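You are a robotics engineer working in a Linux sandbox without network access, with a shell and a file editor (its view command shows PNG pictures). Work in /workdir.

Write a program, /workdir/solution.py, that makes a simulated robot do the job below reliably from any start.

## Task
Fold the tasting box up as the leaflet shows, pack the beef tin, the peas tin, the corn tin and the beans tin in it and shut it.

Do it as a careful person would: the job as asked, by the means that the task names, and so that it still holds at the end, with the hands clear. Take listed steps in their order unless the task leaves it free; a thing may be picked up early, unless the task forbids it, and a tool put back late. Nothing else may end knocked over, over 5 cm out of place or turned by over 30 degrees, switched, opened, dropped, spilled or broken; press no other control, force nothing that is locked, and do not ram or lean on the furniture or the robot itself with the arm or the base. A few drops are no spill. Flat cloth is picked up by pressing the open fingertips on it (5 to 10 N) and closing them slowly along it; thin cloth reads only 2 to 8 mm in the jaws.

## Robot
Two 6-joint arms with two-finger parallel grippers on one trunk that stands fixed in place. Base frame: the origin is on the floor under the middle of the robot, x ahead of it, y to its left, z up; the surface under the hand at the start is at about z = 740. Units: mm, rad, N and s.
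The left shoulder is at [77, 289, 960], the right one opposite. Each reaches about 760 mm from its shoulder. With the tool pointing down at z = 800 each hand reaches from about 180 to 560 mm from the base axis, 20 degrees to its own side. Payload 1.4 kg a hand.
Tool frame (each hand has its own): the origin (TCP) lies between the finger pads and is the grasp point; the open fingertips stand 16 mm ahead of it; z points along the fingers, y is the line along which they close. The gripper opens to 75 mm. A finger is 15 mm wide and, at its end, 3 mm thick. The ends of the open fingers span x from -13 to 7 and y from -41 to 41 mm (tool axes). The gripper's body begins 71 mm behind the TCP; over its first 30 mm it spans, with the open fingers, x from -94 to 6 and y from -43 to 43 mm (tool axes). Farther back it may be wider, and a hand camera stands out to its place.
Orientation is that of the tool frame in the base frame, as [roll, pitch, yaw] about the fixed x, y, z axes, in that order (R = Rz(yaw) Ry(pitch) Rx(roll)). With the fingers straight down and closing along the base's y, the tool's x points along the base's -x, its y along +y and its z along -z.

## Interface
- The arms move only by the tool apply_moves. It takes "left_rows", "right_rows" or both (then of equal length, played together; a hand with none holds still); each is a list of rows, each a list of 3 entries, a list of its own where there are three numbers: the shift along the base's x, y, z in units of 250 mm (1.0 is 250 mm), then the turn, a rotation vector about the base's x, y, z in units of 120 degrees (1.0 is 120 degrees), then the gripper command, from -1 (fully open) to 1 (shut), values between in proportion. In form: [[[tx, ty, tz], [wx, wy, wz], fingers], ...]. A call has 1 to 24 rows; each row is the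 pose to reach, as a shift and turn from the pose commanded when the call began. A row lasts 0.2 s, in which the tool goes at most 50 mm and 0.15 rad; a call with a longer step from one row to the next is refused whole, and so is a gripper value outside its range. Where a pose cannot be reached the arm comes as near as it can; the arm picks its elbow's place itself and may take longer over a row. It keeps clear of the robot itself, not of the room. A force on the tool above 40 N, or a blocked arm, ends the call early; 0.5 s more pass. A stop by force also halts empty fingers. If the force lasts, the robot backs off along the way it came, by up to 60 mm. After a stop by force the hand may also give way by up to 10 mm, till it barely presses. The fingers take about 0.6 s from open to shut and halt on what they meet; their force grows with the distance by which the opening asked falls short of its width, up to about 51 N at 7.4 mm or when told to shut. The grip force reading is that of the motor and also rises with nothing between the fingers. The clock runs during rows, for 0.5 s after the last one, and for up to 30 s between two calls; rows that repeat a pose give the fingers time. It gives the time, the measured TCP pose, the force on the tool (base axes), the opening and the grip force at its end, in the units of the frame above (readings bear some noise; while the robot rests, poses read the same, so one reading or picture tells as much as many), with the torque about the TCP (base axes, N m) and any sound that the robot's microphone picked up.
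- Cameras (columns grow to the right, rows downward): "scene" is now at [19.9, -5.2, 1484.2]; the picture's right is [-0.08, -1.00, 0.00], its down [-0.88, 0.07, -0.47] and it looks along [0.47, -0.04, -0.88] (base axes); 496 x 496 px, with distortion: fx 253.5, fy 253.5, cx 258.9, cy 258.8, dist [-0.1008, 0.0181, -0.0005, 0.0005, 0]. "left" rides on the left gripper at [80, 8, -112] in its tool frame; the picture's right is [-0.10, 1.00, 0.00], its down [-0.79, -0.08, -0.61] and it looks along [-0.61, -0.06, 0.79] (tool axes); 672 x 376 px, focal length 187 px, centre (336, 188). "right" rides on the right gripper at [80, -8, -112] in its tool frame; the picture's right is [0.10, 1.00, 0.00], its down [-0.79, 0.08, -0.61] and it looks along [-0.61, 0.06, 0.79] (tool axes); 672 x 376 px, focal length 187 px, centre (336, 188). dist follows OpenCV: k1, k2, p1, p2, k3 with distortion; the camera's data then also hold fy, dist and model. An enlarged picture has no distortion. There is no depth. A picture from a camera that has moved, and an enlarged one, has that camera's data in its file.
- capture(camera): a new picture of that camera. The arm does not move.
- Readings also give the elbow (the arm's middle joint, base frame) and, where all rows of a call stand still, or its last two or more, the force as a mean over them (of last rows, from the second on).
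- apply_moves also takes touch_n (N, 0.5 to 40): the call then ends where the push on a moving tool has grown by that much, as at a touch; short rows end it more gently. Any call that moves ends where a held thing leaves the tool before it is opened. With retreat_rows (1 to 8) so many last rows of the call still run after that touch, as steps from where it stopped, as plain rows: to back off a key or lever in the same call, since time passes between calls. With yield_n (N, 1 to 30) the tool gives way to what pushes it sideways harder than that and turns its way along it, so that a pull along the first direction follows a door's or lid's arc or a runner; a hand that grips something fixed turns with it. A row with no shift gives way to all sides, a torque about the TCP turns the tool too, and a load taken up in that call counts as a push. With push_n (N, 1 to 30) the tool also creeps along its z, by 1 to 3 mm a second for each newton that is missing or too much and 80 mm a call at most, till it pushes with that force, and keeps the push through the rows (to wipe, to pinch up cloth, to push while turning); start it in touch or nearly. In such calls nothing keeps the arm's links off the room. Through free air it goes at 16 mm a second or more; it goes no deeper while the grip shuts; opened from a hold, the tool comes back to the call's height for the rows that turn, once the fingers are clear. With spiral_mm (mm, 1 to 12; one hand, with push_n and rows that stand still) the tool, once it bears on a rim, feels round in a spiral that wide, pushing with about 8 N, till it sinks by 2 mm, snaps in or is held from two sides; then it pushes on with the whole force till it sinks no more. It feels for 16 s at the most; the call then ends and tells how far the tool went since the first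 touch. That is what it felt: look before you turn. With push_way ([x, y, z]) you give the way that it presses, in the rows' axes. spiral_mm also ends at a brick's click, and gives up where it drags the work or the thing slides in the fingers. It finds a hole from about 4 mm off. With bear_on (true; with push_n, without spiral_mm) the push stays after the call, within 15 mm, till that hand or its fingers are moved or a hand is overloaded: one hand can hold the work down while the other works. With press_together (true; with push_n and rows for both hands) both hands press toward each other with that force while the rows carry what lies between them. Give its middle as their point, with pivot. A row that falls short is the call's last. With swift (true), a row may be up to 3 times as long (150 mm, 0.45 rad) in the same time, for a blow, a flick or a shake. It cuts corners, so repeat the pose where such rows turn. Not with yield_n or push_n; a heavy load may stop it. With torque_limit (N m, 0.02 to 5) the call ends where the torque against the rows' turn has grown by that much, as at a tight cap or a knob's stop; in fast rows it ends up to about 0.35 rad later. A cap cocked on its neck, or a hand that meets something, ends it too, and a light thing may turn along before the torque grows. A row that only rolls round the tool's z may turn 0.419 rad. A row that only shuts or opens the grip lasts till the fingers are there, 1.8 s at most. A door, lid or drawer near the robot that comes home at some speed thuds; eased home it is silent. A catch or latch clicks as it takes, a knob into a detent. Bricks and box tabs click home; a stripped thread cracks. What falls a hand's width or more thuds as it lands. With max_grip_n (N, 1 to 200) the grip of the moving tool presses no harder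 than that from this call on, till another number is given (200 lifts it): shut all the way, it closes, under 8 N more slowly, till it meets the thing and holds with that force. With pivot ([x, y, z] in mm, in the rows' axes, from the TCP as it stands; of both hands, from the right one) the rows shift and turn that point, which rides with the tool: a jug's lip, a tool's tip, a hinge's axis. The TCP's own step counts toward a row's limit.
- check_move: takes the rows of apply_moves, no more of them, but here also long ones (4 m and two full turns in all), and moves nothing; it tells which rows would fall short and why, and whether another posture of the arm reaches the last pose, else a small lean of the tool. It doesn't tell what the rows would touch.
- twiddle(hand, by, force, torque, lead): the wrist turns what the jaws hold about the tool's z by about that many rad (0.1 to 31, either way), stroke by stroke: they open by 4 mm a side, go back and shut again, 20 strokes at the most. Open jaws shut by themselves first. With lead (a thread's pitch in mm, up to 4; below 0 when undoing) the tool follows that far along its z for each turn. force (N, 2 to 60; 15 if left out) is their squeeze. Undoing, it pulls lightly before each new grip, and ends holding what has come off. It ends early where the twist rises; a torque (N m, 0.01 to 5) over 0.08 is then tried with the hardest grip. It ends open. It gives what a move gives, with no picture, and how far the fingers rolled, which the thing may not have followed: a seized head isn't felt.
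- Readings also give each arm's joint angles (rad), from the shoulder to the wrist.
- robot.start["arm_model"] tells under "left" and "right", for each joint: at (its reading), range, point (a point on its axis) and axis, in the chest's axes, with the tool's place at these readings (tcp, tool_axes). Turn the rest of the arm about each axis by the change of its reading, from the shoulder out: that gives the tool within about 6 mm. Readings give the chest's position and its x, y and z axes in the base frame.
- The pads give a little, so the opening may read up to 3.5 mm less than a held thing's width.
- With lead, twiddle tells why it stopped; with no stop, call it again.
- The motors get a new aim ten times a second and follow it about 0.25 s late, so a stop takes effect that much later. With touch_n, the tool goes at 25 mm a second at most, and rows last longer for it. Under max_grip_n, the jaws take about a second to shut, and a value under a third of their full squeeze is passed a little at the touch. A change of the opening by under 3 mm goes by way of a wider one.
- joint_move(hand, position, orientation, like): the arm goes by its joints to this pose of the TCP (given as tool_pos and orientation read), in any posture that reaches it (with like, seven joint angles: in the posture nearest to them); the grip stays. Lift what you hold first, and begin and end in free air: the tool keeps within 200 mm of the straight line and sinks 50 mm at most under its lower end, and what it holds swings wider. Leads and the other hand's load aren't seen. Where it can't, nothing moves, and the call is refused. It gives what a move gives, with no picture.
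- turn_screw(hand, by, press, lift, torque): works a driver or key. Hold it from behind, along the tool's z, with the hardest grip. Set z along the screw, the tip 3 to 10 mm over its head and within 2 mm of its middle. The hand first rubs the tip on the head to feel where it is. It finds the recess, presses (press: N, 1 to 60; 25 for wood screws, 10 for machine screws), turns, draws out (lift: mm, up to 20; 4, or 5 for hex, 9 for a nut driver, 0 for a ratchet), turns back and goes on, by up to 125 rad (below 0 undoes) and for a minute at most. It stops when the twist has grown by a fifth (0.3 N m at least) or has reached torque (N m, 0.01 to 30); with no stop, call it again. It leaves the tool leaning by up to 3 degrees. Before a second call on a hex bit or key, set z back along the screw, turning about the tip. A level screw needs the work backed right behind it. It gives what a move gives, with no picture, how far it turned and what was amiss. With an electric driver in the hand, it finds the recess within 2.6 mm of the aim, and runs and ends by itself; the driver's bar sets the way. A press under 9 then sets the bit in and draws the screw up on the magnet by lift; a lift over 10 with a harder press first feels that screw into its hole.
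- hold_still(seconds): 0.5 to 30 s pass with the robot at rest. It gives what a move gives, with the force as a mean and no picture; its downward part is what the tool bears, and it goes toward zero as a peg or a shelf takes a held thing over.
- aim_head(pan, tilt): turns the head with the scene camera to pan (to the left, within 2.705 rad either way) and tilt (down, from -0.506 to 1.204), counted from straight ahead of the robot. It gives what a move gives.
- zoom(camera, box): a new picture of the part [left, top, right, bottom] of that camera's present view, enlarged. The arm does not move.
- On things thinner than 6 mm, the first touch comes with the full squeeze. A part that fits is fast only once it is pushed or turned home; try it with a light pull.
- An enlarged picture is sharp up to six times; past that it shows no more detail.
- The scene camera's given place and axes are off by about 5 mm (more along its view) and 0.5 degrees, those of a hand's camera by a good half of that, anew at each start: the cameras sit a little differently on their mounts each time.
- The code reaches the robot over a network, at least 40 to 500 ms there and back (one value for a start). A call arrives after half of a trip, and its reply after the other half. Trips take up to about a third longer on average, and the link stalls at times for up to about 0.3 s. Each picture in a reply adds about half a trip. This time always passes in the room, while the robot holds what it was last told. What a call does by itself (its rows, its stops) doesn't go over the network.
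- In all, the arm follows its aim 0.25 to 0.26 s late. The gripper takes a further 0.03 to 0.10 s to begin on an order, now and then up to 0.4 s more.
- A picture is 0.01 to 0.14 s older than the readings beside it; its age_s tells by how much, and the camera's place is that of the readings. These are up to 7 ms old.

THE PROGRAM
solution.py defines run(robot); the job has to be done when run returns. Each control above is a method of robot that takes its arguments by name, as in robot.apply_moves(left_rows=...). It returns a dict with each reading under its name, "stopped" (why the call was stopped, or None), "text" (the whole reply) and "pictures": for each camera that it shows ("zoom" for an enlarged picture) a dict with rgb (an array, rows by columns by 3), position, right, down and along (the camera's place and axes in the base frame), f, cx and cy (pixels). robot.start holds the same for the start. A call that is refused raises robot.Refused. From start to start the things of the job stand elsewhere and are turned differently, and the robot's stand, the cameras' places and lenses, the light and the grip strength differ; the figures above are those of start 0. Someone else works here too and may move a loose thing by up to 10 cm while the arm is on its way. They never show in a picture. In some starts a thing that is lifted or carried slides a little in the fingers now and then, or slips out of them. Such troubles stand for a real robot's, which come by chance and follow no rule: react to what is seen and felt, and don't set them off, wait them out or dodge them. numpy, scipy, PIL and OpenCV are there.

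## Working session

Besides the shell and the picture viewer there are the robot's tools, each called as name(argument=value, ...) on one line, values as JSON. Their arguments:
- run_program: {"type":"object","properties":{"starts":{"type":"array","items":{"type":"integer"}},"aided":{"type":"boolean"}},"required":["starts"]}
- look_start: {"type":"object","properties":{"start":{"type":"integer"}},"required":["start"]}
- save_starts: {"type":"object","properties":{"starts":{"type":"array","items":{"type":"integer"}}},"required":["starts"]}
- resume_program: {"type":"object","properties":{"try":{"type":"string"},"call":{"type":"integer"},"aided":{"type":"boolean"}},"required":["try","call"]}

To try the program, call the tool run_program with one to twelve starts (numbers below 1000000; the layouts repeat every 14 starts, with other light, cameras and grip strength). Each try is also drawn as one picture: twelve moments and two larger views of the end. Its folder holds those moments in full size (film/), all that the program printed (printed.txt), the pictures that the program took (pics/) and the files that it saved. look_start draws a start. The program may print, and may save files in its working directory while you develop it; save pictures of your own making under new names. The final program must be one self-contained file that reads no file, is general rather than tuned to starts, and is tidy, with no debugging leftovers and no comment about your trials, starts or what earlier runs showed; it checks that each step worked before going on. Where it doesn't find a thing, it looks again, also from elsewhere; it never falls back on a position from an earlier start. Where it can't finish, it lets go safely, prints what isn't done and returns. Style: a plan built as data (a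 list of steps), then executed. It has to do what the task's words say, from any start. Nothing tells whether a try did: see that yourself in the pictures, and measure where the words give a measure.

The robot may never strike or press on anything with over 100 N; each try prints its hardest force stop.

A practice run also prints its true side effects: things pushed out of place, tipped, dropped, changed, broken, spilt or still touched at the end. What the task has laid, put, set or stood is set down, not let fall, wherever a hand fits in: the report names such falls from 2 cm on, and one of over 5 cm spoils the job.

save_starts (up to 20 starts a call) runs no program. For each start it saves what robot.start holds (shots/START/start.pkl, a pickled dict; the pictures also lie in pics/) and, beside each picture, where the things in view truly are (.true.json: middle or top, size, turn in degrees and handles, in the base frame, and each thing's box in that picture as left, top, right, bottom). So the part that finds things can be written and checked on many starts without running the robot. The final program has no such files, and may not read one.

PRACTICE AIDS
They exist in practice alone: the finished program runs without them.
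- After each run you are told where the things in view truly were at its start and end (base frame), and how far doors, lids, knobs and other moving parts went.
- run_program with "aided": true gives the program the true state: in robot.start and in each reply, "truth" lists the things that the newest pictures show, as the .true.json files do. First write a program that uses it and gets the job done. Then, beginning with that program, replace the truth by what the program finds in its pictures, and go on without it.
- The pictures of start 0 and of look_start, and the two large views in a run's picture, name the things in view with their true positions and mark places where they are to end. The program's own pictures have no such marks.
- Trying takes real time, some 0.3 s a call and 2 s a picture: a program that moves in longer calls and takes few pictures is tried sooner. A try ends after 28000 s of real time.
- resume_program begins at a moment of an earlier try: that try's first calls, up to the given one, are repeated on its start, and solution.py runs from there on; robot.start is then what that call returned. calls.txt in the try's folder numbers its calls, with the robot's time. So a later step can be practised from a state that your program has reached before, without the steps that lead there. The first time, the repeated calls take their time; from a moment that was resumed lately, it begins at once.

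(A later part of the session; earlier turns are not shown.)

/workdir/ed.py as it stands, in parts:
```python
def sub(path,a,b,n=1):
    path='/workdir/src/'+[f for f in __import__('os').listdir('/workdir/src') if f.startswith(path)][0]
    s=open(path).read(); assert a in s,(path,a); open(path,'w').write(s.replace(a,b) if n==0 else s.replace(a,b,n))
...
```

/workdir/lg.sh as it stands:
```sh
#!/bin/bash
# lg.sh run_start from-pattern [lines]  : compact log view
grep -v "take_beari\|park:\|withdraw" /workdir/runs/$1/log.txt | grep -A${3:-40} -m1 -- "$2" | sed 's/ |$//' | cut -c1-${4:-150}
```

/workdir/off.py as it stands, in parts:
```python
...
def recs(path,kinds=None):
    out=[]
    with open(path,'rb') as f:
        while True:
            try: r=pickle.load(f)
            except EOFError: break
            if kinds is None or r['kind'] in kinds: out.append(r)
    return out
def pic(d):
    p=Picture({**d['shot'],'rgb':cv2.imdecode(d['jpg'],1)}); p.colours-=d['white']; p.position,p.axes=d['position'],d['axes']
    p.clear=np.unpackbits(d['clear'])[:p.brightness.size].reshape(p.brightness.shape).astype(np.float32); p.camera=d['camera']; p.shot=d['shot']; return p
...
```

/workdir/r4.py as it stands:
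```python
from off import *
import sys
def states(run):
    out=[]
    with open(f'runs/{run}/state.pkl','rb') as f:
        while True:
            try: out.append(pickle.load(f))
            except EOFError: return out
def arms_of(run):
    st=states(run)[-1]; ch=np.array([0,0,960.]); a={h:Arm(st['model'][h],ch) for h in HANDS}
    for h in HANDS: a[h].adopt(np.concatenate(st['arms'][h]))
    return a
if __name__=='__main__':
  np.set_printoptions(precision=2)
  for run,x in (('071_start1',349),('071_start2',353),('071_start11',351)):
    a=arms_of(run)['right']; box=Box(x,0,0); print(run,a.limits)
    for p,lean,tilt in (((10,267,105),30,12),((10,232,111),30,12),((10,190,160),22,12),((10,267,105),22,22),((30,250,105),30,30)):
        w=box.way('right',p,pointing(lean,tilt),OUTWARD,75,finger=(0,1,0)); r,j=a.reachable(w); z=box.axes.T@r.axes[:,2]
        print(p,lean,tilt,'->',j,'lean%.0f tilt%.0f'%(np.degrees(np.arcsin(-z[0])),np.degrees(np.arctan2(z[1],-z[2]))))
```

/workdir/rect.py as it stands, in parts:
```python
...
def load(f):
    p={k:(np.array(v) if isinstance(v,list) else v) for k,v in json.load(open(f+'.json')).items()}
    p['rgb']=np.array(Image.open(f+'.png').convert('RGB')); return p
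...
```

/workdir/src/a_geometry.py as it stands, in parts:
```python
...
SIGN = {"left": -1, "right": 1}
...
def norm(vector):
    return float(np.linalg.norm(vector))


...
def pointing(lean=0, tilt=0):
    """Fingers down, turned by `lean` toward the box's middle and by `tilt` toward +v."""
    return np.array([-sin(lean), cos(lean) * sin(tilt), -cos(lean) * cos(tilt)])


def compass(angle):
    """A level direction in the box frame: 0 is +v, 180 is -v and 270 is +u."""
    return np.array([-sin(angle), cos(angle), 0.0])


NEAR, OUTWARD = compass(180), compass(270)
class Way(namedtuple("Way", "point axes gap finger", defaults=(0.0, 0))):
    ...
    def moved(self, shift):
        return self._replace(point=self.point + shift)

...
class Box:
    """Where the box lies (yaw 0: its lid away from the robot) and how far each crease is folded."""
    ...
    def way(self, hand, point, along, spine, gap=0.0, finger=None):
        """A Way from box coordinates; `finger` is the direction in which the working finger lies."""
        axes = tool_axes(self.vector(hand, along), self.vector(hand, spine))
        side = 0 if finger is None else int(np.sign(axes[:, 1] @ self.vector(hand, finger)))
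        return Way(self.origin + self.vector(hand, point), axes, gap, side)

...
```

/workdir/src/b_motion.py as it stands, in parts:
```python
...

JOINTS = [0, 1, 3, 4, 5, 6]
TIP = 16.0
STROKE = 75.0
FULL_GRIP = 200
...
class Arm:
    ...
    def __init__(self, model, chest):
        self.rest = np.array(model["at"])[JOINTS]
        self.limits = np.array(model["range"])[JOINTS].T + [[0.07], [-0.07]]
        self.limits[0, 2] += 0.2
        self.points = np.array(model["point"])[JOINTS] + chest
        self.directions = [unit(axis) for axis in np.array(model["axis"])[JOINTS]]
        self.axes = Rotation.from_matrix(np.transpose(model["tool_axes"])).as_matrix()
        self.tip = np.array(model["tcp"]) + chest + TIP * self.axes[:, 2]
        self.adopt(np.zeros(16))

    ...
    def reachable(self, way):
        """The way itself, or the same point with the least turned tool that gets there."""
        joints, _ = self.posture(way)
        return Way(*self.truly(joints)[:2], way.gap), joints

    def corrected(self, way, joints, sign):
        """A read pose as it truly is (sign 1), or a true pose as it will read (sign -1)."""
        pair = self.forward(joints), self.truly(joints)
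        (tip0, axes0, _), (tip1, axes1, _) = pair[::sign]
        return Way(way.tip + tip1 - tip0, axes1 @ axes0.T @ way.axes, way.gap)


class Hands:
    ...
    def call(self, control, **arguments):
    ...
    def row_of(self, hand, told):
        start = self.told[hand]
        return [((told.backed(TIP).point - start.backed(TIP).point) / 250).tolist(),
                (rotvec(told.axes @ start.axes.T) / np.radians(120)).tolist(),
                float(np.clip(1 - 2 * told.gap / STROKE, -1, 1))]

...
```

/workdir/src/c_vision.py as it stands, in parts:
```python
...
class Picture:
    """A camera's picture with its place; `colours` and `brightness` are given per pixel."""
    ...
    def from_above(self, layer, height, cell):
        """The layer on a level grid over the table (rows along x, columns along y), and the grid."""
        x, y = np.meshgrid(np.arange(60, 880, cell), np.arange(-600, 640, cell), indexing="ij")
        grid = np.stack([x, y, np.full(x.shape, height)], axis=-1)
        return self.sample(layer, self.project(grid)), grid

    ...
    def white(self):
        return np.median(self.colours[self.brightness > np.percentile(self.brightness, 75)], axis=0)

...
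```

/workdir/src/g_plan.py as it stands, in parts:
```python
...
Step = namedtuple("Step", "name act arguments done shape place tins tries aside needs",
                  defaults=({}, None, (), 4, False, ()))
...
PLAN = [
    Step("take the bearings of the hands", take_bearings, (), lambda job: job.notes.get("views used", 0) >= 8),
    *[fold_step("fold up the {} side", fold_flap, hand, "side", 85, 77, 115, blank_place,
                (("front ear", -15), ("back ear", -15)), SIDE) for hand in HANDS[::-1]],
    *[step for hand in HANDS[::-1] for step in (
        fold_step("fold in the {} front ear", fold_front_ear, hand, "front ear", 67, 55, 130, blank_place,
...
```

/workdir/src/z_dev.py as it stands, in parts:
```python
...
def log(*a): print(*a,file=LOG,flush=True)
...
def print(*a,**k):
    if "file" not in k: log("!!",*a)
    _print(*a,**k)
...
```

View /workdir/pics/m.png

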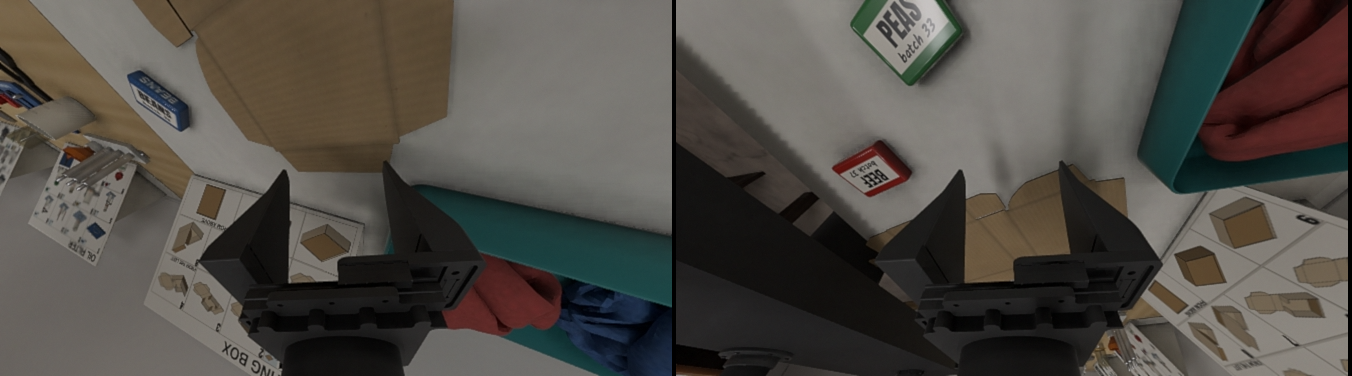

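```bash
cd /workdir; cat src/c_vision.py
```

```text
# ---------------------------------------------------------------- pictures

class Picture:
    """A camera's picture with its place; `colours` and `brightness` are given per pixel."""

    def __init__(self, shot):
        self.position = np.array(shot["position"], float)
        self.axes = Rotation.from_matrix(np.column_stack([shot["right"], shot["down"], shot["along"]])).as_matrix()
        self.focal = np.array([shot["f"], shot.get("fy", shot["f"])])
        self.centre = np.array([shot["cx"], shot["cy"]]) - 0.5
        self.distortion = shot.get("dist")
        self.rgb = cv2.GaussianBlur(shot["rgb"].astype(np.float32), (0, 0), 0.6)
        self.brightness = self.rgb.mean(axis=2)
        self.colours = np.log((self.rgb[..., ::2] + 8) / (self.rgb[..., 1:2] + 8))
        self.clear = np.ones_like(self.brightness)

    def project(self, points, position=None, axes=None):
        position, axes = (self.position, self.axes) if position is None else (position, axes)
        rays = (points - position) @ axes
        plane = rays[..., :2] / np.maximum(rays[..., 2:], 1.0)
        if self.distortion is not None:
            k1, k2, p1, p2, k3 = self.distortion
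            x, y, r = plane[..., 0], plane[..., 1], (plane ** 2).sum(axis=-1)
            scale = 1 + k1 * r + k2 * r ** 2 + k3 * r ** 3
            plane = np.stack([x * scale + 2 * p1 * x * y + p2 * (r + 2 * x * x),
                              y * scale + p1 * (r + 2 * y * y) + 2 * p2 * x * y], axis=-1)
        return self.centre + self.focal * plane

    def scale(self, point):
        """Pixels per mm at that point."""
        return self.focal[0] / max(1.0, (point - self.position) @ self.axes[:, 2])

    def sample(self, layer, pixels):
        pixels = pixels.astype(np.float32)
        return cv2.remap(layer, pixels[..., 0], pixels[..., 1], cv2.INTER_LINEAR)

    def from_above(self, layer, height, cell):
        """The layer on a level grid over the table (rows along x, columns along y), and the grid."""
        x, y = np.meshgrid(np.arange(60, 880, cell), np.arange(-600, 640, cell), indexing="ij")
        grid = np.stack([x, y, np.full(x.shape, height)], axis=-1)
        return self.sample(layer, self.project(grid)), grid

    def paint(self, canvas, points, value=255):
        """Fill the convex hull of the points' image."""
        pixels = np.clip(self.project(points.reshape(-1, 3)), -4000, 4000)
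        cv2.fillConvexPoly(canvas, cv2.convexHull((16 * pixels).round().astype(np.int32)), value, cv2.LINE_AA, 4)

    def canvas(self):
        return np.zeros(self.brightness.shape, np.uint8)

    def white(self):
        return np.median(self.colours[self.brightness > np.percentile(self.brightness, 75)], axis=0)

    def likeness(self, colour):
        """From -1 to 1: whether a pixel has the hue of `colour` and about half its strength or more."""
        colour = np.float32(colour)
        share = self.colours @ colour / (colour @ colour)
        astray = np.linalg.norm(self.colours - share[..., None] * colour, axis=2) / norm(colour)
        return np.clip(3 * (share - 0.3 - astray), -1, 1) * self.clear


def climb(score, start, moves, scales):
    """Pattern search: the nearby values with the best score, and that score."""
    best, top = np.array(start, float), score(start)
    for scale in scales:
        for _ in range(8):
            before = top
            for move in [sign * scale * move for move in moves for sign in (1, -1)]:
                while (value := score(best + move)) > top:
                    best, top = best + move, value
            if top == before:
                break
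    return best, top


# ---------------------------------------------------------------- seeing the flat blank

def outline_marks():
    """Points along the blank's longer edges and their outward normals, in the box frame."""
    points, normals = [], []
    for a, b in zip(BLANK_OUTLINE, np.roll(BLANK_OUTLINE, -1, axis=0)):
        length, (du, dv) = norm(b - a), unit(b - a)
        if length >= 12:
            for along in np.linspace(2.5, length - 2.5, int(length / 4)):
                points.append((a[0] + du * along, a[1] + dv * along, CARD))
                normals.append((dv, -du, 0))
    return np.array(points), np.array(normals)


def card_edges(picture, pixels, normals, reach):
    """Where card gives way to the table along each normal, and whether it does."""
    along = np.arange(-reach - 3, reach + 3.1, 0.5)
    probes = pixels[:, None] + normals[:, None] * along[:, None]
    blue, bright, brown = (picture.sample(layer, probes) for layer in (
        np.ascontiguousarray(picture.rgb[..., 2]), picture.brightness,
        picture.colours[..., 0] - picture.colours[..., 1]))
    rise = (blue[:, 7:-5] - blue[:, 5:-7]) * (
        (brown[:, :-12] - brown[:, 12:] > 0.2) & (bright[:, :-12] > 45) & (bright[:, 12:] > 60))
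    return pixels + normals * along[6:-6][rise.argmax(axis=1), None], rise.max(axis=1) > 5


def camera_over_blank(picture, box, reaches):
    """The camera's place and axes in the box frame, from the flat blank's outline, or None."""
    points, normals = outline_marks()
    points, normals = box.origin + points @ box.axes.T, normals @ box.axes.T
    points[((picture.position - points) * normals).sum(axis=1) > 0, 2] -= CARD
    tangents = np.cross(UP, normals)

    def camera(change):
        return picture.position + change[:3], matrix_of(change[3:] / 100) @ picture.axes

    change = np.zeros(6)
    for reach in reaches:
        pixels = picture.project(points, *camera(change))
        across = (picture.project(points + tangents, *camera(change)) - pixels)[:, ::-1] * (-1, 1)
        across /= np.linalg.norm(across, axis=1, keepdims=True) + 1e-9
        edges, found = card_edges(picture, pixels, across, reach)
        if found.sum() < 60:
            return None
        fit = least_squares(lambda x: np.r_[((picture.project(points, *camera(x)) - edges) * across)
                                            .sum(axis=1)[found], 0.03 * x],
                            change, loss="cauchy", f_scale=max(0.5, reach / 6))
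        change = fit.x
    position, axes = camera(change)
    good = (np.abs(fit.fun) < 1).sum() > max(60, 0.7 * found.sum())
    return (box.axes.T @ (position - box.origin), box.axes.T @ axes) if good else None


# ---------------------------------------------------------------- seeing the box

RANGES = {"side": (0, 115), "ear": (-50, 130), "wall": (0, 100), "top": (-10, 100),
          "lid": (-15, 100), "tuck": (-10, 110), "wing": (0, 120)}


def card_layer(picture):
    """From -1 (table) to 1 (card); 0 on the red and the yellow tin."""
    red, blue = picture.colours[..., 0], picture.colours[..., 1]
    share = (red - blue) / (CARD_COLOUR[0] - CARD_COLOUR[1])
    return np.float32(np.clip(4 * (share - 0.55), -1, 1) * picture.clear * (red < 0.55) * (blue > -0.75))


def rim_layer(picture):
    """High where the dark flutes show in a cut edge."""
    around = cv2.medianBlur(picture.brightness.astype(np.uint8), 15).astype(np.float32) + 5
    darker = cv2.GaussianBlur(np.abs(1 - (picture.brightness + 5) / around), (0, 0), 0.8)
    return np.float32((np.clip(darker / 0.12, 0, 2) - 0.7) * picture.clear)


def fluted_edges():
    """For each panel, the corners at which its cut edges across the flutes begin."""
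    return {name: [i for i, (a, b) in enumerate(zip(panel.outline, panel.outline[1:] + panel.outline[:1]))
                   if abs(b[1] - a[1]) > 1.5 * abs(b[0] - a[0]) and max(abs(a[0]), abs(b[0])) > 100]
            for name, panel in PANELS.items()}


FLUTED = fluted_edges()


def draw_box(picture, box):
    """The box as the picture should show it: where there is card, and where fluted edges."""
    card, rims = picture.canvas(), picture.canvas()
    for name, slab in sorted(box.slabs().items(), key=lambda item: item[1][..., 2].max()):
        picture.paint(card, slab)
        picture.paint(rims, slab, 0)
        for i in FLUTED[name]:
            rim = slab[:, [i, (i + 1) % slab.shape[1]]]
            if np.cross(rim[0, 1] - rim[0, 0], rim[1, 0] - rim[0, 0]) @ unit(picture.position - rim[0, 0]) > 0:
                picture.paint(rims, rim)
    return card, rims


def fit_box(pictures, guess, prices):
    """The box that suits the pictures best, and its score. Its pose is free, and so are the
    creases in `prices`, each at that price for a degree off the guess."""
    creases = list(prices)
    layers = [(picture, card_layer(picture), rim_layer(picture), 255 * picture.scale(guess.origin) ** 2)
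              for picture in pictures]
    start = np.r_[guess.pose, [guess[crease] for crease in creases]]

    limits = np.reshape([RANGES[crease.split()[-1]] for crease in creases], (-1, 2)).T

    def build(values):
        return Box(*values[:3], {**guess.angles, **dict(zip(creases, np.clip(values[3:], *limits)))})

    def score(values):
        total = -np.dot(list(prices.values()), np.abs(values - start)[3:])
        for picture, card_seen, rims_seen, area in layers:
            card, rims = draw_box(picture, build(values))
            total += (np.vdot(card_seen, np.float32(card)) + np.vdot(rims_seen, np.float32(rims))) / area
        return total

    singles = np.diag([1, 1, 0.4] + [1.5] * len(creases))
    pairs = [singles[3 + i] - singles[3 + creases.index(PANELS[crease].parent)]
             for i, crease in enumerate(creases) if PANELS[crease].parent in creases]
    values, _ = climb(score, start, singles[:3], (4, 2))
    for i, crease in 2 * list(enumerate(creases, 3)):
        tries = [np.r_[values[:i], angle, values[i + 1:]] for angle in np.arange(*limits[:, i - 3], 3)]
        values = max(tries + [values], key=score)
    values, top = climb(score, values, [*singles, *pairs], (2, 1, 0.5, 0.25))
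    return build(values), top


def misfit(picture, box):
    """By how much the card's outline is off the box's, on average; large if too little shows."""
    card, _ = draw_box(picture, box)
    width = 2 * int(8 * picture.scale(box.origin)) + 1
    band = (cv2.morphologyEx(card, cv2.MORPH_GRADIENT, np.ones((width, width))) > 127) & (picture.clear > 0)
    wrong = band & (card_layer(picture) * (card - 127.5) < -64)
    return 16 * wrong.sum() / band.sum() if band.sum() > 300 * width * picture.scale(box.origin) / 2 else 16.0


def search_box(picture, shape, sweep):
    """The rough pose of a box like `shape`, wherever it lies, turned from that by up to `sweep`."""
    cell = 4.0
    seen, grid = picture.from_above(card_layer(picture), TABLE + CARD, cell)
    card, _ = picture.from_above(np.float32(draw_box(picture, shape)[0] > 127), TABLE + CARD, cell)
    middle = (shape.origin[1::-1] - grid[0, 0, 1::-1]) / cell
    best = (-np.inf,)
    for turn in range(-sweep, sweep + 1, 4):
        warp = cv2.getRotationMatrix2D(tuple(middle), turn, 1)
        warp[:, 2] += 90 - middle
        inside = cv2.warpAffine(card, warp, (181, 181))
        ring = cv2.dilate(inside, np.ones((9, 9))) - inside
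        match = cv2.filter2D(seen, -1, inside / inside.sum() - ring / ring.sum(), borderType=cv2.BORDER_CONSTANT)
        best = max(best, (match.max(), *grid.reshape(-1, 3)[match.argmax(), :2], shape.pose[2] + turn))
    return Box(best[1], best[2], (best[3] + 180) % 360 - 180, shape.angles)


def front_edge(picture):
    """The x from which on the white table top is seen."""
    white = (np.linalg.norm(picture.colours, axis=2) < 0.12) & (
        picture.brightness > 0.65 * np.percentile(picture.brightness, 80))
    seen, grid = picture.from_above(np.float32(white), TABLE, 3.0)
    runs = cv2.erode(seen, np.ones((7, 1)), anchor=(0, 0))[:, np.abs(grid[0, :, 1] - 50) < 250] > 0.5
    return float(np.percentile(grid[runs.argmax(axis=0), 0, 0][runs.any(axis=0)], 30))


# ---------------------------------------------------------------- seeing the tins

def fit_tin(picture, name, build, start, moves):
    """The tin, of those that `build` makes of some values, that suits the picture best,
    and how well its coloured top and its white label do, from -1 to 1."""
    like = np.float32(picture.likeness(TIN_COLOURS[name]))
    lettered = np.maximum(like, -0.1)

    def drawn(tin):
        parts = picture.canvas(), picture.canvas(), picture.canvas()
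        for part, corners in zip(parts, (TIN_CORNERS * TIN_TOP, TIN_CORNERS[4:] * TIN_TOP, TIN_CORNERS[4:] * TIN_LABEL)):
            picture.paint(part, tin.centre + corners @ tin.axes.T)
        return cv2.subtract(parts[0], parts[1]), cv2.subtract(parts[1], parts[2]), parts[2]

    def score(values):
        sides, rim, _ = drawn(build(values))
        return np.vdot(like, np.float32(rim)) + 0.5 * np.vdot(lettered, np.float32(sides))

    tin = build(climb(score, start, moves, (8, 4, 2, 1, 0.5, 0.25))[0])
    sides, rim, label = ((part > 127) & (picture.clear > 0) for part in drawn(tin))
    scale = picture.scale(tin.centre)
    if min(rim.sum(), label.sum()) < 500 * scale ** 2:
        return tin, -1.0
    body = sides | rim
    around = (cv2.dilate(np.uint8(body), np.ones((2 * int(8 * scale) + 1,) * 2)) > 0) & ~body
    paper = (np.linalg.norm(picture.colours, axis=2) < 0.25) & (picture.brightness > 0.8 * picture.brightness[rim].mean())
    return tin, float(min((like[rim].mean() - like[around].mean()) / 2, 2.5 * paper[label].mean()))


def lying_tin(picture, name, base):
    """The tin lying on a surface at height `base`, wherever the picture shows it, or None."""
    cell = 2.0
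    seen, grid = picture.from_above(np.float32(picture.likeness(TIN_COLOURS[name]) > 0), base + TIN[2], cell)
    radius = np.hypot(*np.mgrid[-32:33, -32:33]) * cell
    kernel = np.float32(np.select([radius < 17, radius < 42, radius < 50, radius < 64], [-1.5, 1, 0, -1]))
    match = cv2.filter2D(seen, -1, kernel)
    for _ in range(3):
        peak = grid.reshape(-1, 3)[match.argmax()]
        match[np.linalg.norm(grid - peak, axis=2) < 50] = -np.inf
        tin, quality = max((fit_tin(picture, name, lambda v: Tin(np.r_[v[:2], base + TIN[2] / 2], yawed(v[2])),
                                    np.r_[peak[:2], yaw], np.diag([1, 1, 2])) for yaw in (0, 60, 120)),
                           key=lambda found: found[1])
        if quality > 0.45:
            return tin
    return None
```

```bash
cd /workdir; python3 - <<'E'
from off import *
r=recs('data/r071/7_rec.pkl',['cal'])[0]
p=pic(r['pics'][15])
def ray(p,px): return p.axes@np.r_[(np.array(px)-p.centre)/p.focal,1]
def at(p,px,z): d=ray(p,px); return p.position+d*(z-p.position[2])/d[2]
print('bottom',at(p,(464,156),740),at(p,(505,10),740))
for z in (800,820,830,840,850): print(z,at(p,(500,190),z),at(p,(585,5),z))
q=pic(r['pics'][5]); print('b5',at(q,(415,186),740),at(q,(665,236),740))
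for z in (800,820,830,840,850): print(z,at(q,(440,252),z),at(q,(665,305),z))
# teal footprint in all layouts from head, at rim height
import pickle
for s in range(14):
    st=pickle.load(open(f'shots/{s}/start.pkl','rb')); P=Picture(st['pictures']['scene']); P.colours-=P.white()
    teal=np.float32((P.colours[...,0]<-0.6)&(np.abs(P.colours[...,1])<0.2))
    seen,grid=P.from_above(teal,740,3.0); m=cv2.morphologyEx(np.uint8(seen>0.5),cv2.MORPH_OPEN,np.ones((3,3)))>0; m&=grid[...,0]>500
    g=grid[m]; print(s,np.percentile(g[:,0],0.5),np.percentile(g[g[:,0]<np.percentile(g[:,0],0.5)+60][:,1],0.5)) if len(g) else print(s,'none')
E
```

```text
bottom [574.7 200.6 740. ] [575. 336. 740.]
800 [580.2 193.1 800. ] [579.  331.7 800. ]
820 [560.5 213.1 820. ] [559.4 333.  820. ]
830 [550.6 223.1 830. ] [549.7 333.6 830. ]
840 [540.8 233.1 840. ] [539.9 334.2 840. ]
850 [530.9 243.1 850. ] [530.1 334.8 850. ]
b5 [583.4 195.5 740. ] [587.8 398.7 740. ]
800 [607.8 229.  800. ] [596.2 375.7 800. ]
820 [569.9 217.5 820. ] [560.5 335.2 820. ]
830 [550.9 211.8 830. ] [542.7 315.  830. ]
840 [532.  206.1 840. ] [524.9 294.7 840. ]
850 [513.  200.4 850. ] [507.1 274.5 850. ]
0 642.0 258.0
1 699.0 567.0
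2 687.0 411.0
3 636.0 261.0
4 618.0 213.975
5 591.0 297.0
6 648.0 378.0
7 612.0 378.0
8 690.0 204.0
9 750.0 258.0
10 594.0 402.0
11 648.0 252.0
12 591.0 306.0
13 639.0 252.0
```

```bash
cd /workdir; ./lg.sh 071_start8 "=== pack the corn" 52 140; ./lg.sh 071_start13 "=== pack the corn" 24 140
```

```text
=== pack the corn tin (call 1070, 1767 s real, 1271 s robot)
[1071] TIN corn scene [329,-234,62] d[-3.8,7.5,0.0,0.0]
[1071] TIN beans scene [482,-231,-24] d[-6.0,7.8,0.0,0.0]
[1073] pack_tin:1449 r p[232,0,65] e[-2,-2,1] F[0,0,2] o75
[1074] TIN corn right [328,-236,63] d[-5.0,6.0,0.0,1.0]
[1076] pack_tin:1454 r p[235,-2,32] e[-1,-2,1] F[0,0,1] o75
[1078] pack_tin:1454 r p[235,-2,30] e[-2,-4,0] F[1,-3,1] o75
[1080] pack_tin:1454 r p[236,2,31] e[-2,-1,0] F[1,-2,1] o75
[1082] pack_tin:1455 r p[236,2,10] e[-2,-1,2] F[-1,0,2] o75
[1084] pack_tin:1456 r p[236,2,10] e[-1,-1,1] F[0,-2,3] o51
[1086] pack_tin:1461 r p[39,29,72] e[-2,1,0] F[3,-3,-1] o51 | corn[365,-45,60]
   seat [2.5,0.0,3.6] pitch -3.0
[1089] pack_tin:1469 r p[41,28,69] e[2,0,-1] F[-4,3,-2] o51 | corn[363,-47,56]
[1091] pack_tin:1469 r p[39,28,69] e[2,1,-1] F[1,-1,-2] o51
[1093] pack_tin:1470 r p[37,28,47] e[1,1,2] F[-1,-1,1] o51 | corn[365,-45,35]
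[1095] pack_tin:1471 r p[37,38,43] e[1,1,0] F[2,-3,0] o51 | RBE=93 corn[373,-44,31]
[1097] put_down:1436 r p[35,41,35] e[-1,4,10] F[-2,-3,16] o51 | RBE=88 RS=92 corn[377,-40,25]
[1099] put_down:1437 r p[35,42,37] e[-2,5,12] F[1,-3,6] o51
[1101] pack_tin:1477 r p[238,-5,32] e[2,-5,-2] F[0,0,1] o51 | corn[326,-245,23]
[1103] put_down:1436 r p[239,-5,31] e[3,-6,-2] F[-1,-2,0] o51
[1105] put_down:1437 r p[238,-4,21] e[3,-5,-12] F[0,0,1] o51 | corn[327,-245,12]
[1107] put_down:1437 r p[238,-4,13] e[0,0,-9] F[-1,0,1] o51 | corn[327,-245,3]
[1109] put_down:1437 r p[238,-4,10] e[0,0,-2] F[-1,-1,5] o51
[1111] put_down:1440 r p[239,-5,9] e[1,-1,-1] F[0,-1,1] o75
[1113] put_down:1441 r p[239,-2,77] e[1,2,-4] F[-1,1,-2] o75
!! pack the corn tin: the tin has come down on something
[1119] SEE [334.5,-1.0,-1.4] d[0.5,4.0,-0.4] mis0.7 LBE=93/85 LW=105/101 RBE=98/87 1s
[1120] TIN corn scene [323,-238,63] d[-4.0,7.2,0.0,-0.5]
[1121] TIN corn scene [323,-238,62] d[-4.0,7.0,0.0,-1.0]
[1121] TIN beans scene [482,-232,-24] d[-5.5,7.5,0.0,-0.5]
[1123] pack_tin:1449 r p[236,-7,66] e[-1,-1,2] F[0,-1,2] o75
[1124] TIN corn right [322,-240,63] d[-5.0,4.5,0.0,-0.5]
[1126] pack_tin:1454 r p[239,-9,32] e[-1,-2,1] F[0,0,1] o75
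[1128] pack_tin:1454 r p[239,-7,30] e[-1,-2,0] F[0,-2,0] o75
[1130] pack_tin:1455 r p[239,-7,9] e[-1,-2,1] F[0,0,3] o75
[1132] pack_tin:1456 r p[240,-7,9] e[0,-2,1] F[0,-2,3] o51
[1134] pack_tin:1461 r p[39,27,72] e[-1,-1,0] F[3,-4,0] o51 | corn[363,-42,62]
   seat [-1.5,-0.0,2.2] pitch -1.5
[1137] pack_tin:1469 r p[44,25,67] e[2,-3,-1] F[-3,4,0] o51 | corn[360,-47,56]
[1139] pack_tin:1469 r p[41,29,69] e[1,-1,0] F[3,-2,0] o51 | corn[365,-44,58]
[1141] pack_tin:1470 r p[42,28,46] e[2,-2,3] F[1,-1,1] o51 | corn[364,-45,35]
[1143] pack_tin:1471 r p[40,39,42] e[1,0,1] F[4,-3,0] o51 | corn[375,-44,31]
[1145] pack_tin:1471 r p[41,38,42] e[0,1,2] F[-1,1,1] o51
[1147] pack_tin:1471 r p[41,36,40] e[0,0,2] F[0,1,1] o51
[1149] put_down:1436 r p[42,36,27] e[1,-1,3] F[1,0,2] o51 | corn[372,-47,17]
[1151] put_down:1437 r p[42,35,14] e[1,-1,-10] F[0,0,4] o51 | box[335,-6,0] corn[371,-47,3]
[1153] put_down:1437 r p[43,35,14] e[0,0,0] F[-3,1,6] o51
[1155] put_down:1440 r p[42,36,13] e[0,1,-1] F[0,-1,1] o57 | box[339,-9,2] peas[315,25,3]
[1157] put_down:1441 r p[41,38,79] e[-2,3,-5] F[0,0,-1] o57
[1163] SEE [340.0,-4.5,1.4] d[1.0,4.5,-0.6] mis0.7 LBE=93/85 LW=105/101 RBE=98/87 2s
[1164] TIN corn scene [370,-43,90] d[-2.0,5.0,0.0,-1.0]
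=== pack the beans tin (call 1164, 1881 s real, 1371 s robot)
[1165] TIN beans scene [483,-232,-24] d[-5.2,7.5,0.0,-0.5]
=== pack the corn tin (call 1052, 2015 s real, 1516 s robot)
[1053] TIN corn scene [327,-236,77] d[-5.2,0.0,0.0,0.0]
[1053] TIN beans scene [440,-238,-22] d[-7.2,1.5,0.0,0.0]
[1055] pack_tin:1449 r p[230,-18,64] e[-1,-2,0] F[-1,0,1] o74
[1056] TIN corn right [326,-240,76] d[-6.0,-3.5,0.0,-0.5]
[1058] pack_tin:1454 r p[232,-17,32] e[-2,-1,1] F[1,0,2] o74
[1060] pack_tin:1454 r p[234,-17,31] e[-2,-1,0] F[0,0,2] o74
[1062] pack_tin:1455 r p[235,-18,9] e[-1,-3,1] F[-1,0,2] o74
[1064] pack_tin:1456 r p[234,-18,8] e[-1,-3,0] F[1,-1,2] o51
[1066] pack_tin:1461 r p[35,26,73] e[-2,-2,1] F[4,-3,0] o51 | corn[381,-36,64]
   seat [-3.0,-0.0,1.6] pitch -1.5
[1069] pack_tin:1469 r p[42,26,66] e[1,-2,-1] F[-3,3,-1] o51 | corn[380,-42,56]
[1071] pack_tin:1469 r p[41,28,67] e[1,-1,-1] F[1,0,-2] o51
[1073] pack_tin:1470 r p[40,28,45] e[0,-1,2] F[-1,0,0] o51 | corn[383,-41,36]
[1075] pack_tin:1471 r p[39,39,42] e[0,1,1] F[3,-3,0] o51 | RBE=92 corn[394,-40,33]
[1077] pack_tin:1471 r p[40,38,40] e[-1,1,2] F[-3,1,3] o51
[1079] put_down:1436 r p[37,41,34] e[-4,4,11] F[-2,-2,18] o51 | RS=92 RBE=88 corn[396,-37,27]
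[1081] put_down:1437 r p[37,41,37] e[-3,5,13] F[-1,-1,5] o51
[1083] pack_tin:1477 r p[238,-27,34] e[4,-10,0] F[0,0,0] o51 | corn[323,-240,26]
[1085] put_down:1436 r p[237,-23,32] e[3,-7,-1] F[1,-1,2] o51
[1087] put_down:1437 r p[237,-23,21] e[2,-6,-12] F[0,0,1] o51 | corn[327,-239,14]
[1089] put_down:1437 r p[237,-23,11] e[0,0,-10] F[1,0,1] o51 | corn[327,-239,3]
[1091] put_down:1437 r p[237,-22,9] e[0,0,-3] F[1,-1,5] o51
[1093] put_down:1440 r p[237,-22,9] e[0,0,0] F[0,0,0] o75
[1095] put_down:1441 r p[234,-19,76] e[-3,4,-3] F[1,0,-1] o75
```

```bash
cd /workdir; cat x4.py; cat ed.py; python3 - <<'E'
from ed import *
sub('b','self.limits[0, 2] += 0.2','self.limits[0, 2] = LEAST_ELBOW')
sub('b','JOINTS = [0, 1, 3, 4, 5, 6]\n','JOINTS = [0, 1, 3, 4, 5, 6]\nLEAST_ELBOW = 0.7  # rad; a straighter arm swings off its path\n')
E
python3 - <<'E'
from r4 import *
def got(A,box,h,way):
    r,j=A[h].reachable(way); z=box.axes.T@r.axes[:,2]*(SIGN[h],1,1)
    return '%d/%d(%.1f)'%(np.degrees(np.arcsin(-z[0])),np.degrees(np.arctan2(z[1],-z[2])),j[2])+('!%.0f'%norm(r.point-way.tip) if norm(r.point-way.tip)>1 else '')
A=arms_of('071_start0')
def table(poses,places):
  for name,h,p,lean,tilt,spine in poses:
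    print('%-10s %d/%d:'%(name,lean,tilt),*[got(A,Box(x,y,0),h,Box(x,y,0).way(h,p,pointing(lean,tilt),spine)) for x,y in places])
table([('upright','left',(85,-5,22),-2,0,NEAR),('upright','left',(85,-5,22),-2,8,NEAR),('astride','right',(73,42,20),0,0,NEAR),('ear','right',(123,96,22),28,0,compass(175)),('ear','right',(77,112,22),26,0,compass(175)),('ear','right',(45,70,22),0,0,compass(175)),
 ('loosenS','right',(20,-2,150),15,0,NEAR),('pinch','right',(88,28,30),6,0,NEAR),('slide','right',(88,0,32),0,0,NEAR),('hold','right',(25,-15,3),22,0,NEAR)],[(432,0),(456,0),(456,30),(456,-30),(473,30),(473,-30)])
table([('loosenW','right',(-10,192,120),15,12,NEAR),('loosenW','right',(73,192,10),15,12,NEAR),('hold','right',(42,182,3),22,12,NEAR),('hook','right',(30,250,75),32,16,OUTWARD),('behind','right',(10,267,105),22,22,OUTWARD),('behind','right',(10,236,115),22,22,OUTWARD),('behind','right',(10,140,179),22,22,OUTWARD),('backstop','left',(0,88,10),20,5,OUTWARD),('wing','right',(81,215,17),0,20,NEAR)],[(300,0),(324,0),(324,30),(349,30),(365,0),(381,30)])
E
```

```text
def probe(job):
    hands,eyes=job.hands,job.eyes; blank=job.see_box(); B=Box(353,-15,3)
    P=[((9,269,105),22,22,OUTWARD,0),((10,236,115),22,21,OUTWARD,0),((40,262,110),48,8,OUTWARD,0),((40,215,135),45,8,OUTWARD,0),((30,250,85),20,22,OUTWARD,75),((40,250,85),35,15,OUTWARD,75),
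       ((10,140,180),22,20,OUTWARD,0),((10,57,192),22,20,OUTWARD,30),((30,93,195),20,2,OUTWARD,24),((30,210,110),20,73,OUTWARD,0),((10,-31,130),22,20,OUTWARD,40),((8,-40,70),22,20,OUTWARD,40),((8,-38,60),22,-22,OUTWARD,40),((81,51,133),0,62,NEAR,0)]
    for k,(p,lean,tilt,spine,gap) in enumerate(P):
        way=B.way("right",p,pointing(lean,tilt),spine,gap)
        hands.go("right",way if k else [way.raised(60),way],rest=2); pic=eyes.capture("right"); tool=hands.actual("right")
        seen=camera_over_blank(pic,blank,(28,16,8,4,3))
        if seen is None: log("PROBE",p,lean,tilt,"none"); continue
        turn=blank.axes@seen[1]@pic.axes.T; tip=blank.origin+blank.axes@seen[0]+turn@(tool.point-pic.position)
        log("PROBE",p,lean,tilt,"tip err",F1(B.axes.T@(tip-tool.point)),"rot",F1(np.degrees(B.axes.T@rotvec(turn))),"q",F1(np.degrees(hands.joints("right"))))
    hands.park(); job.notes["probed"]=1
PLAN[1:]=[Step("probe",probe,(),lambda job:"probed" in job.notes,tries=1)]
def sub(path,a,b,n=1):
    path='/workdir/src/'+[f for f in __import__('os').listdir('/workdir/src') if f.startswith(path)][0]
    s=open(path).read(); assert a in s,(path,a); open(path,'w').write(s.replace(a,b) if n==0 else s.replace(a,b,n))
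def block(path,start,end,new):
    path='/workdir/src/'+[f for f in __import__('os').listdir('/workdir/src') if f.startswith(path)][0]
    s=open(path).read(); a=s.index(start); b=s.index(end,a+1) if end else len(s); open(path,'w').write(s[:a]+new+s[b:])
upright    -2/0: -2/0(1.2) -1/0(1.0) -1/0(1.2) -1/0(0.9) -1/0(1.0) -1/0(0.7)
upright    -2/8: -2/7(1.4) -1/8(1.3) -2/7(1.4) -1/8(1.2) -1/8(1.3) -1/8(1.0)
astride    0/0: 0/1(0.7) 2/6(0.7) 4/8(0.7) 1/3(0.7) 5/11(0.7) 2/7(0.7)
ear        28/0: 28/2(0.7) 28/8(0.7) 29/8(0.7) 28/7(0.7) 29/13(0.7) 28/11(0.7)
ear        26/0: 27/7(0.7) 28/13(0.7) 29/15(0.7) 27/12(0.7) 29/19(0.7) 27/16(0.7)
ear        0/0: 4/8(0.7) 6/13(0.7) 8/15(0.7) 4/10(0.7) 9/18(0.7) 5/14(0.7)
loosenS    15/0: 14/0(0.8) 16/2(0.7) 18/5(0.7) 15/0(0.7) 19/8(0.7) 16/3(0.7)
pinch      6/0: 6/0(1.0) 6/0(0.7) 7/2(0.7) 6/0(0.8) 8/5(0.7) 6/1(0.7)
slide      0/0: 0/0(1.1) 0/0(0.9) 0/0(0.7) 0/0(1.0) 1/2(0.7) 0/0(0.8)
hold       22/0: 21/0(1.4) 21/0(1.2) 22/0(1.1) 22/0(1.3) 22/0(0.9) 22/0(1.2)
loosenW    15/12: 15/12(0.7) 17/17(0.7) 19/19(0.7) 20/24(0.7) 20/24(0.7) 22/30(0.7)
loosenW    15/12: 15/12(1.3) 15/12(1.1) 15/12(0.9) 15/13(0.7) 15/14(0.7) 17/19(0.7)
hold       22/12: 22/12(1.3) 21/11(1.1) 22/12(1.0) 22/12(0.8) 22/12(0.7) 23/17(0.7)
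hook       32/16: 32/16(1.2) 32/16(1.0) 32/16(0.8) 33/19(0.7) 33/20(0.7) 35/27(0.7)
behind     22/22: 22/22(0.9) 22/22(0.7) 23/25(0.7) 26/30(0.7) 25/31(0.7) 28/37(0.7)
behind     22/22: 22/22(1.2) 22/22(1.0) 22/22(0.8) 23/25(0.7) 23/25(0.7) 26/31(0.7)
behind     22/22: 22/22(1.5) 22/22(1.4) 22/22(1.3) 22/22(1.1) 22/22(1.2) 22/22(0.9)
backstop   20/5: 19/4(1.7) 19/4(1.6) 20/5(1.7) 20/5(1.6) 19/4(1.4) 20/5(1.4)
wing       0/20: 0/20(1.2) 0/20(0.9) 0/20(0.8) 1/23(0.7) 1/23(0.7) 4/29(0.7)
```

```bash
cd /workdir; python3 - <<'E'
from ed import *
sub('b','LEAST_ELBOW = 0.7 ','LEAST_ELBOW = 0.6 ')
E
cat > x5.py <<'E'

def probe(job):
    hands=job.hands
    P=[('slide','right',(88,0,32),0,0,NEAR,36),('holdtray','left',(38,-22,0),25,9,OUTWARD,0),('holdtray up','left',(38,-22,110),25,9,OUTWARD,0),('pack','right',(38,-29,10),0,0,OUTWARD,57),('pack up','right',(38,-29,80),0,0,OUTWARD,57),('pack','left',(38,-29,80),0,0,OUTWARD,57),
       ('shut125','right',(10,-10,160),22,20,OUTWARD,40),('shut140','right',(10,-33,130),22,20,OUTWARD,40),('shut152','right',(10,-47,104),22,20,OUTWARD,40),('shut156','right',(8,-53,92),22,20,OUTWARD,40),('shut168','right',(7,-44,58),22,20,OUTWARD,40),
       ('shut152 t10','right',(10,-47,104),22,10,OUTWARD,40),('ontop','right',(8,-45,63),22,-22,OUTWARD,40),('wing92','right',(81,51,133),0,62,NEAR,0),('wing70','right',(81,105,130),0,56,NEAR,0),('pinch84','right',(30,92,195),20,2,OUTWARD,24),('pinch50','right',(30,180,150),20,50,OUTWARD,0),
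       ('sideview','right',(180,-20,70),15,0,OUTWARD,0),('wingpad','right',(55,192,10),21,12,NEAR,20),
       ('lf hold','left',(3,-83,0),12,20,NEAR,0),('lf hold up','left',(20,-110,75),12,20,NEAR,0),('lf pinch','right',(88,-27,96),6,34,NEAR,0),('raise','right',(20,-143,20),18,4,OUTWARD,75),('raise2','right',(20,-110,40),18,17,OUTWARD,75),('roll','right',(30,-170,36),27,15,OUTWARD,0),('roll up','right',(30,-165,120),27,15,OUTWARD,0),('ear','right',(50,-100,22),22,22,compass(305),0)]
    for name,hand,p,lean,tilt,spine,gap in P:
        out=[]
        for y in (-30,30):
            low,high=200,460
            for _ in range(6):
                x=(low+high)/2; way=Box(x,y,0).way(hand,p,pointing(lean,tilt),spine,gap)
                arm=hands.arms[hand]; rows=[hands.row_of(hand,arm.corrected(*arm.reachable(w),-1)) for w in (way.moved(np.array([40,0,0])),way)]
                t=hands.call("check_move",**{hand+"_rows":rows})["text"]
                if "robot's body" in t: low=x
                else: high=x
            out.append(round(high))
        log("PROBE",name,p,lean,tilt,"least x",out)
    job.notes["probed"]=1; job.tins={"x":1}
PLAN[:]=[Step("probe",probe,(),lambda job:"probed" in job.notes,tries=1)]
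E
./mk.py exp=x5.py
```

```text
(no output)
```

run_program(starts=[0], aided=true)

```text
start 0: the program ran to its end; ended at 85 s after 330 calls; force stops 0; side effects: none; picture: runs/072_start0/film.png
truly, at the start (base frame, mm): tasting box middle [467.0, -88.0, 741.0], turned -124.0 degrees; beef tin middle [390.0, 220.0, 750.0], turned 71.0 degrees; tasting box inside top [469.0, -89.0, 743.0], turned -124.0 degrees; peas tin middle [533.0, 219.0, 750.0], turned 160.0 degrees; corn tin middle [274.0, -228.0, 750.0], turned -139.0 degrees; beans tin middle [407.0, -279.0, 750.0], turned -158.0 degrees; tasting box right front ear middle [323.0, -124.0, 741.0], turned to -0.0 degrees (shut 90.0, open 0.0); tasting box right side middle [406.0, -180.0, 741.0], turned to 0.0 degrees (shut 90.0, open 0.0); tasting box inner wall middle [342.0, -4.0, 741.0], turned to 0.0 degrees (shut 90.0, open 0.0); tasting box front wall middle [386.0, -34.0, 741.0], turned to -0.0 degrees (shut 90.0, open 0.0); tasting box wall top middle [364.0, -19.0, 741.0], turned to -0.0 degrees (shut 90.0, open 0.0); tasting box left front ear middle [445.0, 59.0, 741.0], turned to -0.0 degrees (shut 90.0, open 0.0); tasting box right back ear middle [487.0, -234.0, 741.0], turned to 0.0 degrees (shut 90.0, open 0.0); tasting box back wall middle [549.0, -143.0, 741.0], turned to -0.0 degrees (shut 90.0, open 0.0); tasting box left side middle [529.0, 3.0, 741.0], turned to 0.0 degrees (shut 90.0, open 0.0); tasting box right lid wing middle [573.0, -279.0, 741.0], turned to 0.0 degrees (shut 90.0, open 0.0)
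truly, at the end (base frame, mm): tasting box middle [467.0, -88.0, 741.0], turned -124.0 degrees; beef tin middle [390.0, 220.0, 750.0], turned 71.0 degrees; tasting box inside top [469.0, -89.0, 743.0], turned -124.0 degrees; peas tin middle [533.0, 219.0, 750.0], turned 160.0 degrees; corn tin middle [274.0, -228.0, 750.0], turned -139.0 degrees; beans tin middle [407.0, -279.0, 750.0], turned -158.0 degrees; tasting box right side middle [406.0, -180.0, 741.0], turned to 0.0 degrees (shut 90.0, open 0.0); tasting box right back ear middle [487.0, -234.0, 741.0], turned to 0.0 degrees (shut 90.0, open 0.0); tasting box right front ear middle [323.0, -124.0, 741.0], turned to -0.0 degrees (shut 90.0, open 0.0); cup bracket middle [559.0, -655.0, 744.0], turned -90.0 degrees; tasting box right lid wing middle [573.0, -279.0, 741.0], turned to 0.0 degrees (shut 90.0, open 0.0); catch beaker middle [616.0, -540.0, 779.0], turned -90.0 degrees
truly, parts that move: tasting box right front ear turns from 90 (shut) to 0 (open) degrees: -0 at the start, -0 to -0 on the way, -0 at the end; tasting box right side turns from 90 (shut) to 0 (open) degrees: 0 at the start, 0 to 0 on the way, 0 at the end; tasting box inner wall turns from 90 (shut) to 0 (open) degrees: 0 at the start, 0 to 0 on the way, 0 at the end; tasting box front wall turns from 90 (shut) to 0 (open) degrees: -0 at the start, -0 to -0 on the way, -0 at the end; tasting box wall top turns from 90 (shut) to 0 (open) degrees: -0 at the start, -0 to -0 on the way, -0 at the end; tasting box left front ear turns from 90 (shut) to 0 (open) degrees: -0 at the start, -0 to -0 on the way, -0 at the end; tasting box right back ear turns from 90 (shut) to 0 (open) degrees: 0 at the start, 0 to 0 on the way, 0 at the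 end; tasting box back wall turns from 90 (shut) to 0 (open) degrees: -0 at the start, -0 to -0 on the way, -0 at the end
The box is folded, packed and shut.
```

```bash
cd /workdir; grep PROBE runs/072_start0/log.txt
```

```text
PROBE slide (88, 0, 32) 0 0 least x [204, 204]
PROBE holdtray (38, -22, 0) 25 9 least x [265, 265]
PROBE holdtray up (38, -22, 110) 25 9 least x [228, 228]
PROBE pack (38, -29, 10) 0 0 least x [257, 257]
PROBE pack up (38, -29, 80) 0 0 least x [241, 241]
PROBE pack (38, -29, 80) 0 0 least x [241, 241]
PROBE shut125 (10, -10, 160) 22 20 least x [204, 204]
PROBE shut140 (10, -33, 130) 22 20 least x [237, 237]
PROBE shut152 (10, -47, 104) 22 20 least x [265, 265]
PROBE shut156 (8, -53, 92) 22 20 least x [285, 285]
PROBE shut168 (7, -44, 58) 22 20 least x [293, 293]
PROBE shut152 t10 (10, -47, 104) 22 10 least x [257, 257]
PROBE ontop (8, -45, 63) 22 -22 least x [249, 245]
PROBE wing92 (81, 51, 133) 0 62 least x [285, 285]
PROBE wing70 (81, 105, 130) 0 56 least x [204, 204]
PROBE pinch84 (30, 92, 195) 20 2 least x [204, 204]
PROBE pinch50 (30, 180, 150) 20 50 least x [204, 204]
PROBE sideview (180, -20, 70) 15 0 least x [237, 237]
PROBE wingpad (55, 192, 10) 21 12 least x [204, 204]
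PROBE lf hold (3, -83, 0) 12 20 least x [387, 387]
PROBE lf hold up (20, -110, 75) 12 20 least x [302, 302]
PROBE lf pinch (88, -27, 96) 6 34 least x [261, 237]
PROBE raise (20, -143, 20) 18 4 least x [375, 375]
PROBE raise2 (20, -110, 40) 18 17 least x [362, 362]
PROBE roll (30, -170, 36) 27 15 least x [419, 419]
PROBE roll up (30, -165, 120) 27 15 least x [371, 371]
PROBE ear (50, -100, 22) 22 22 least x [395, 395]
```

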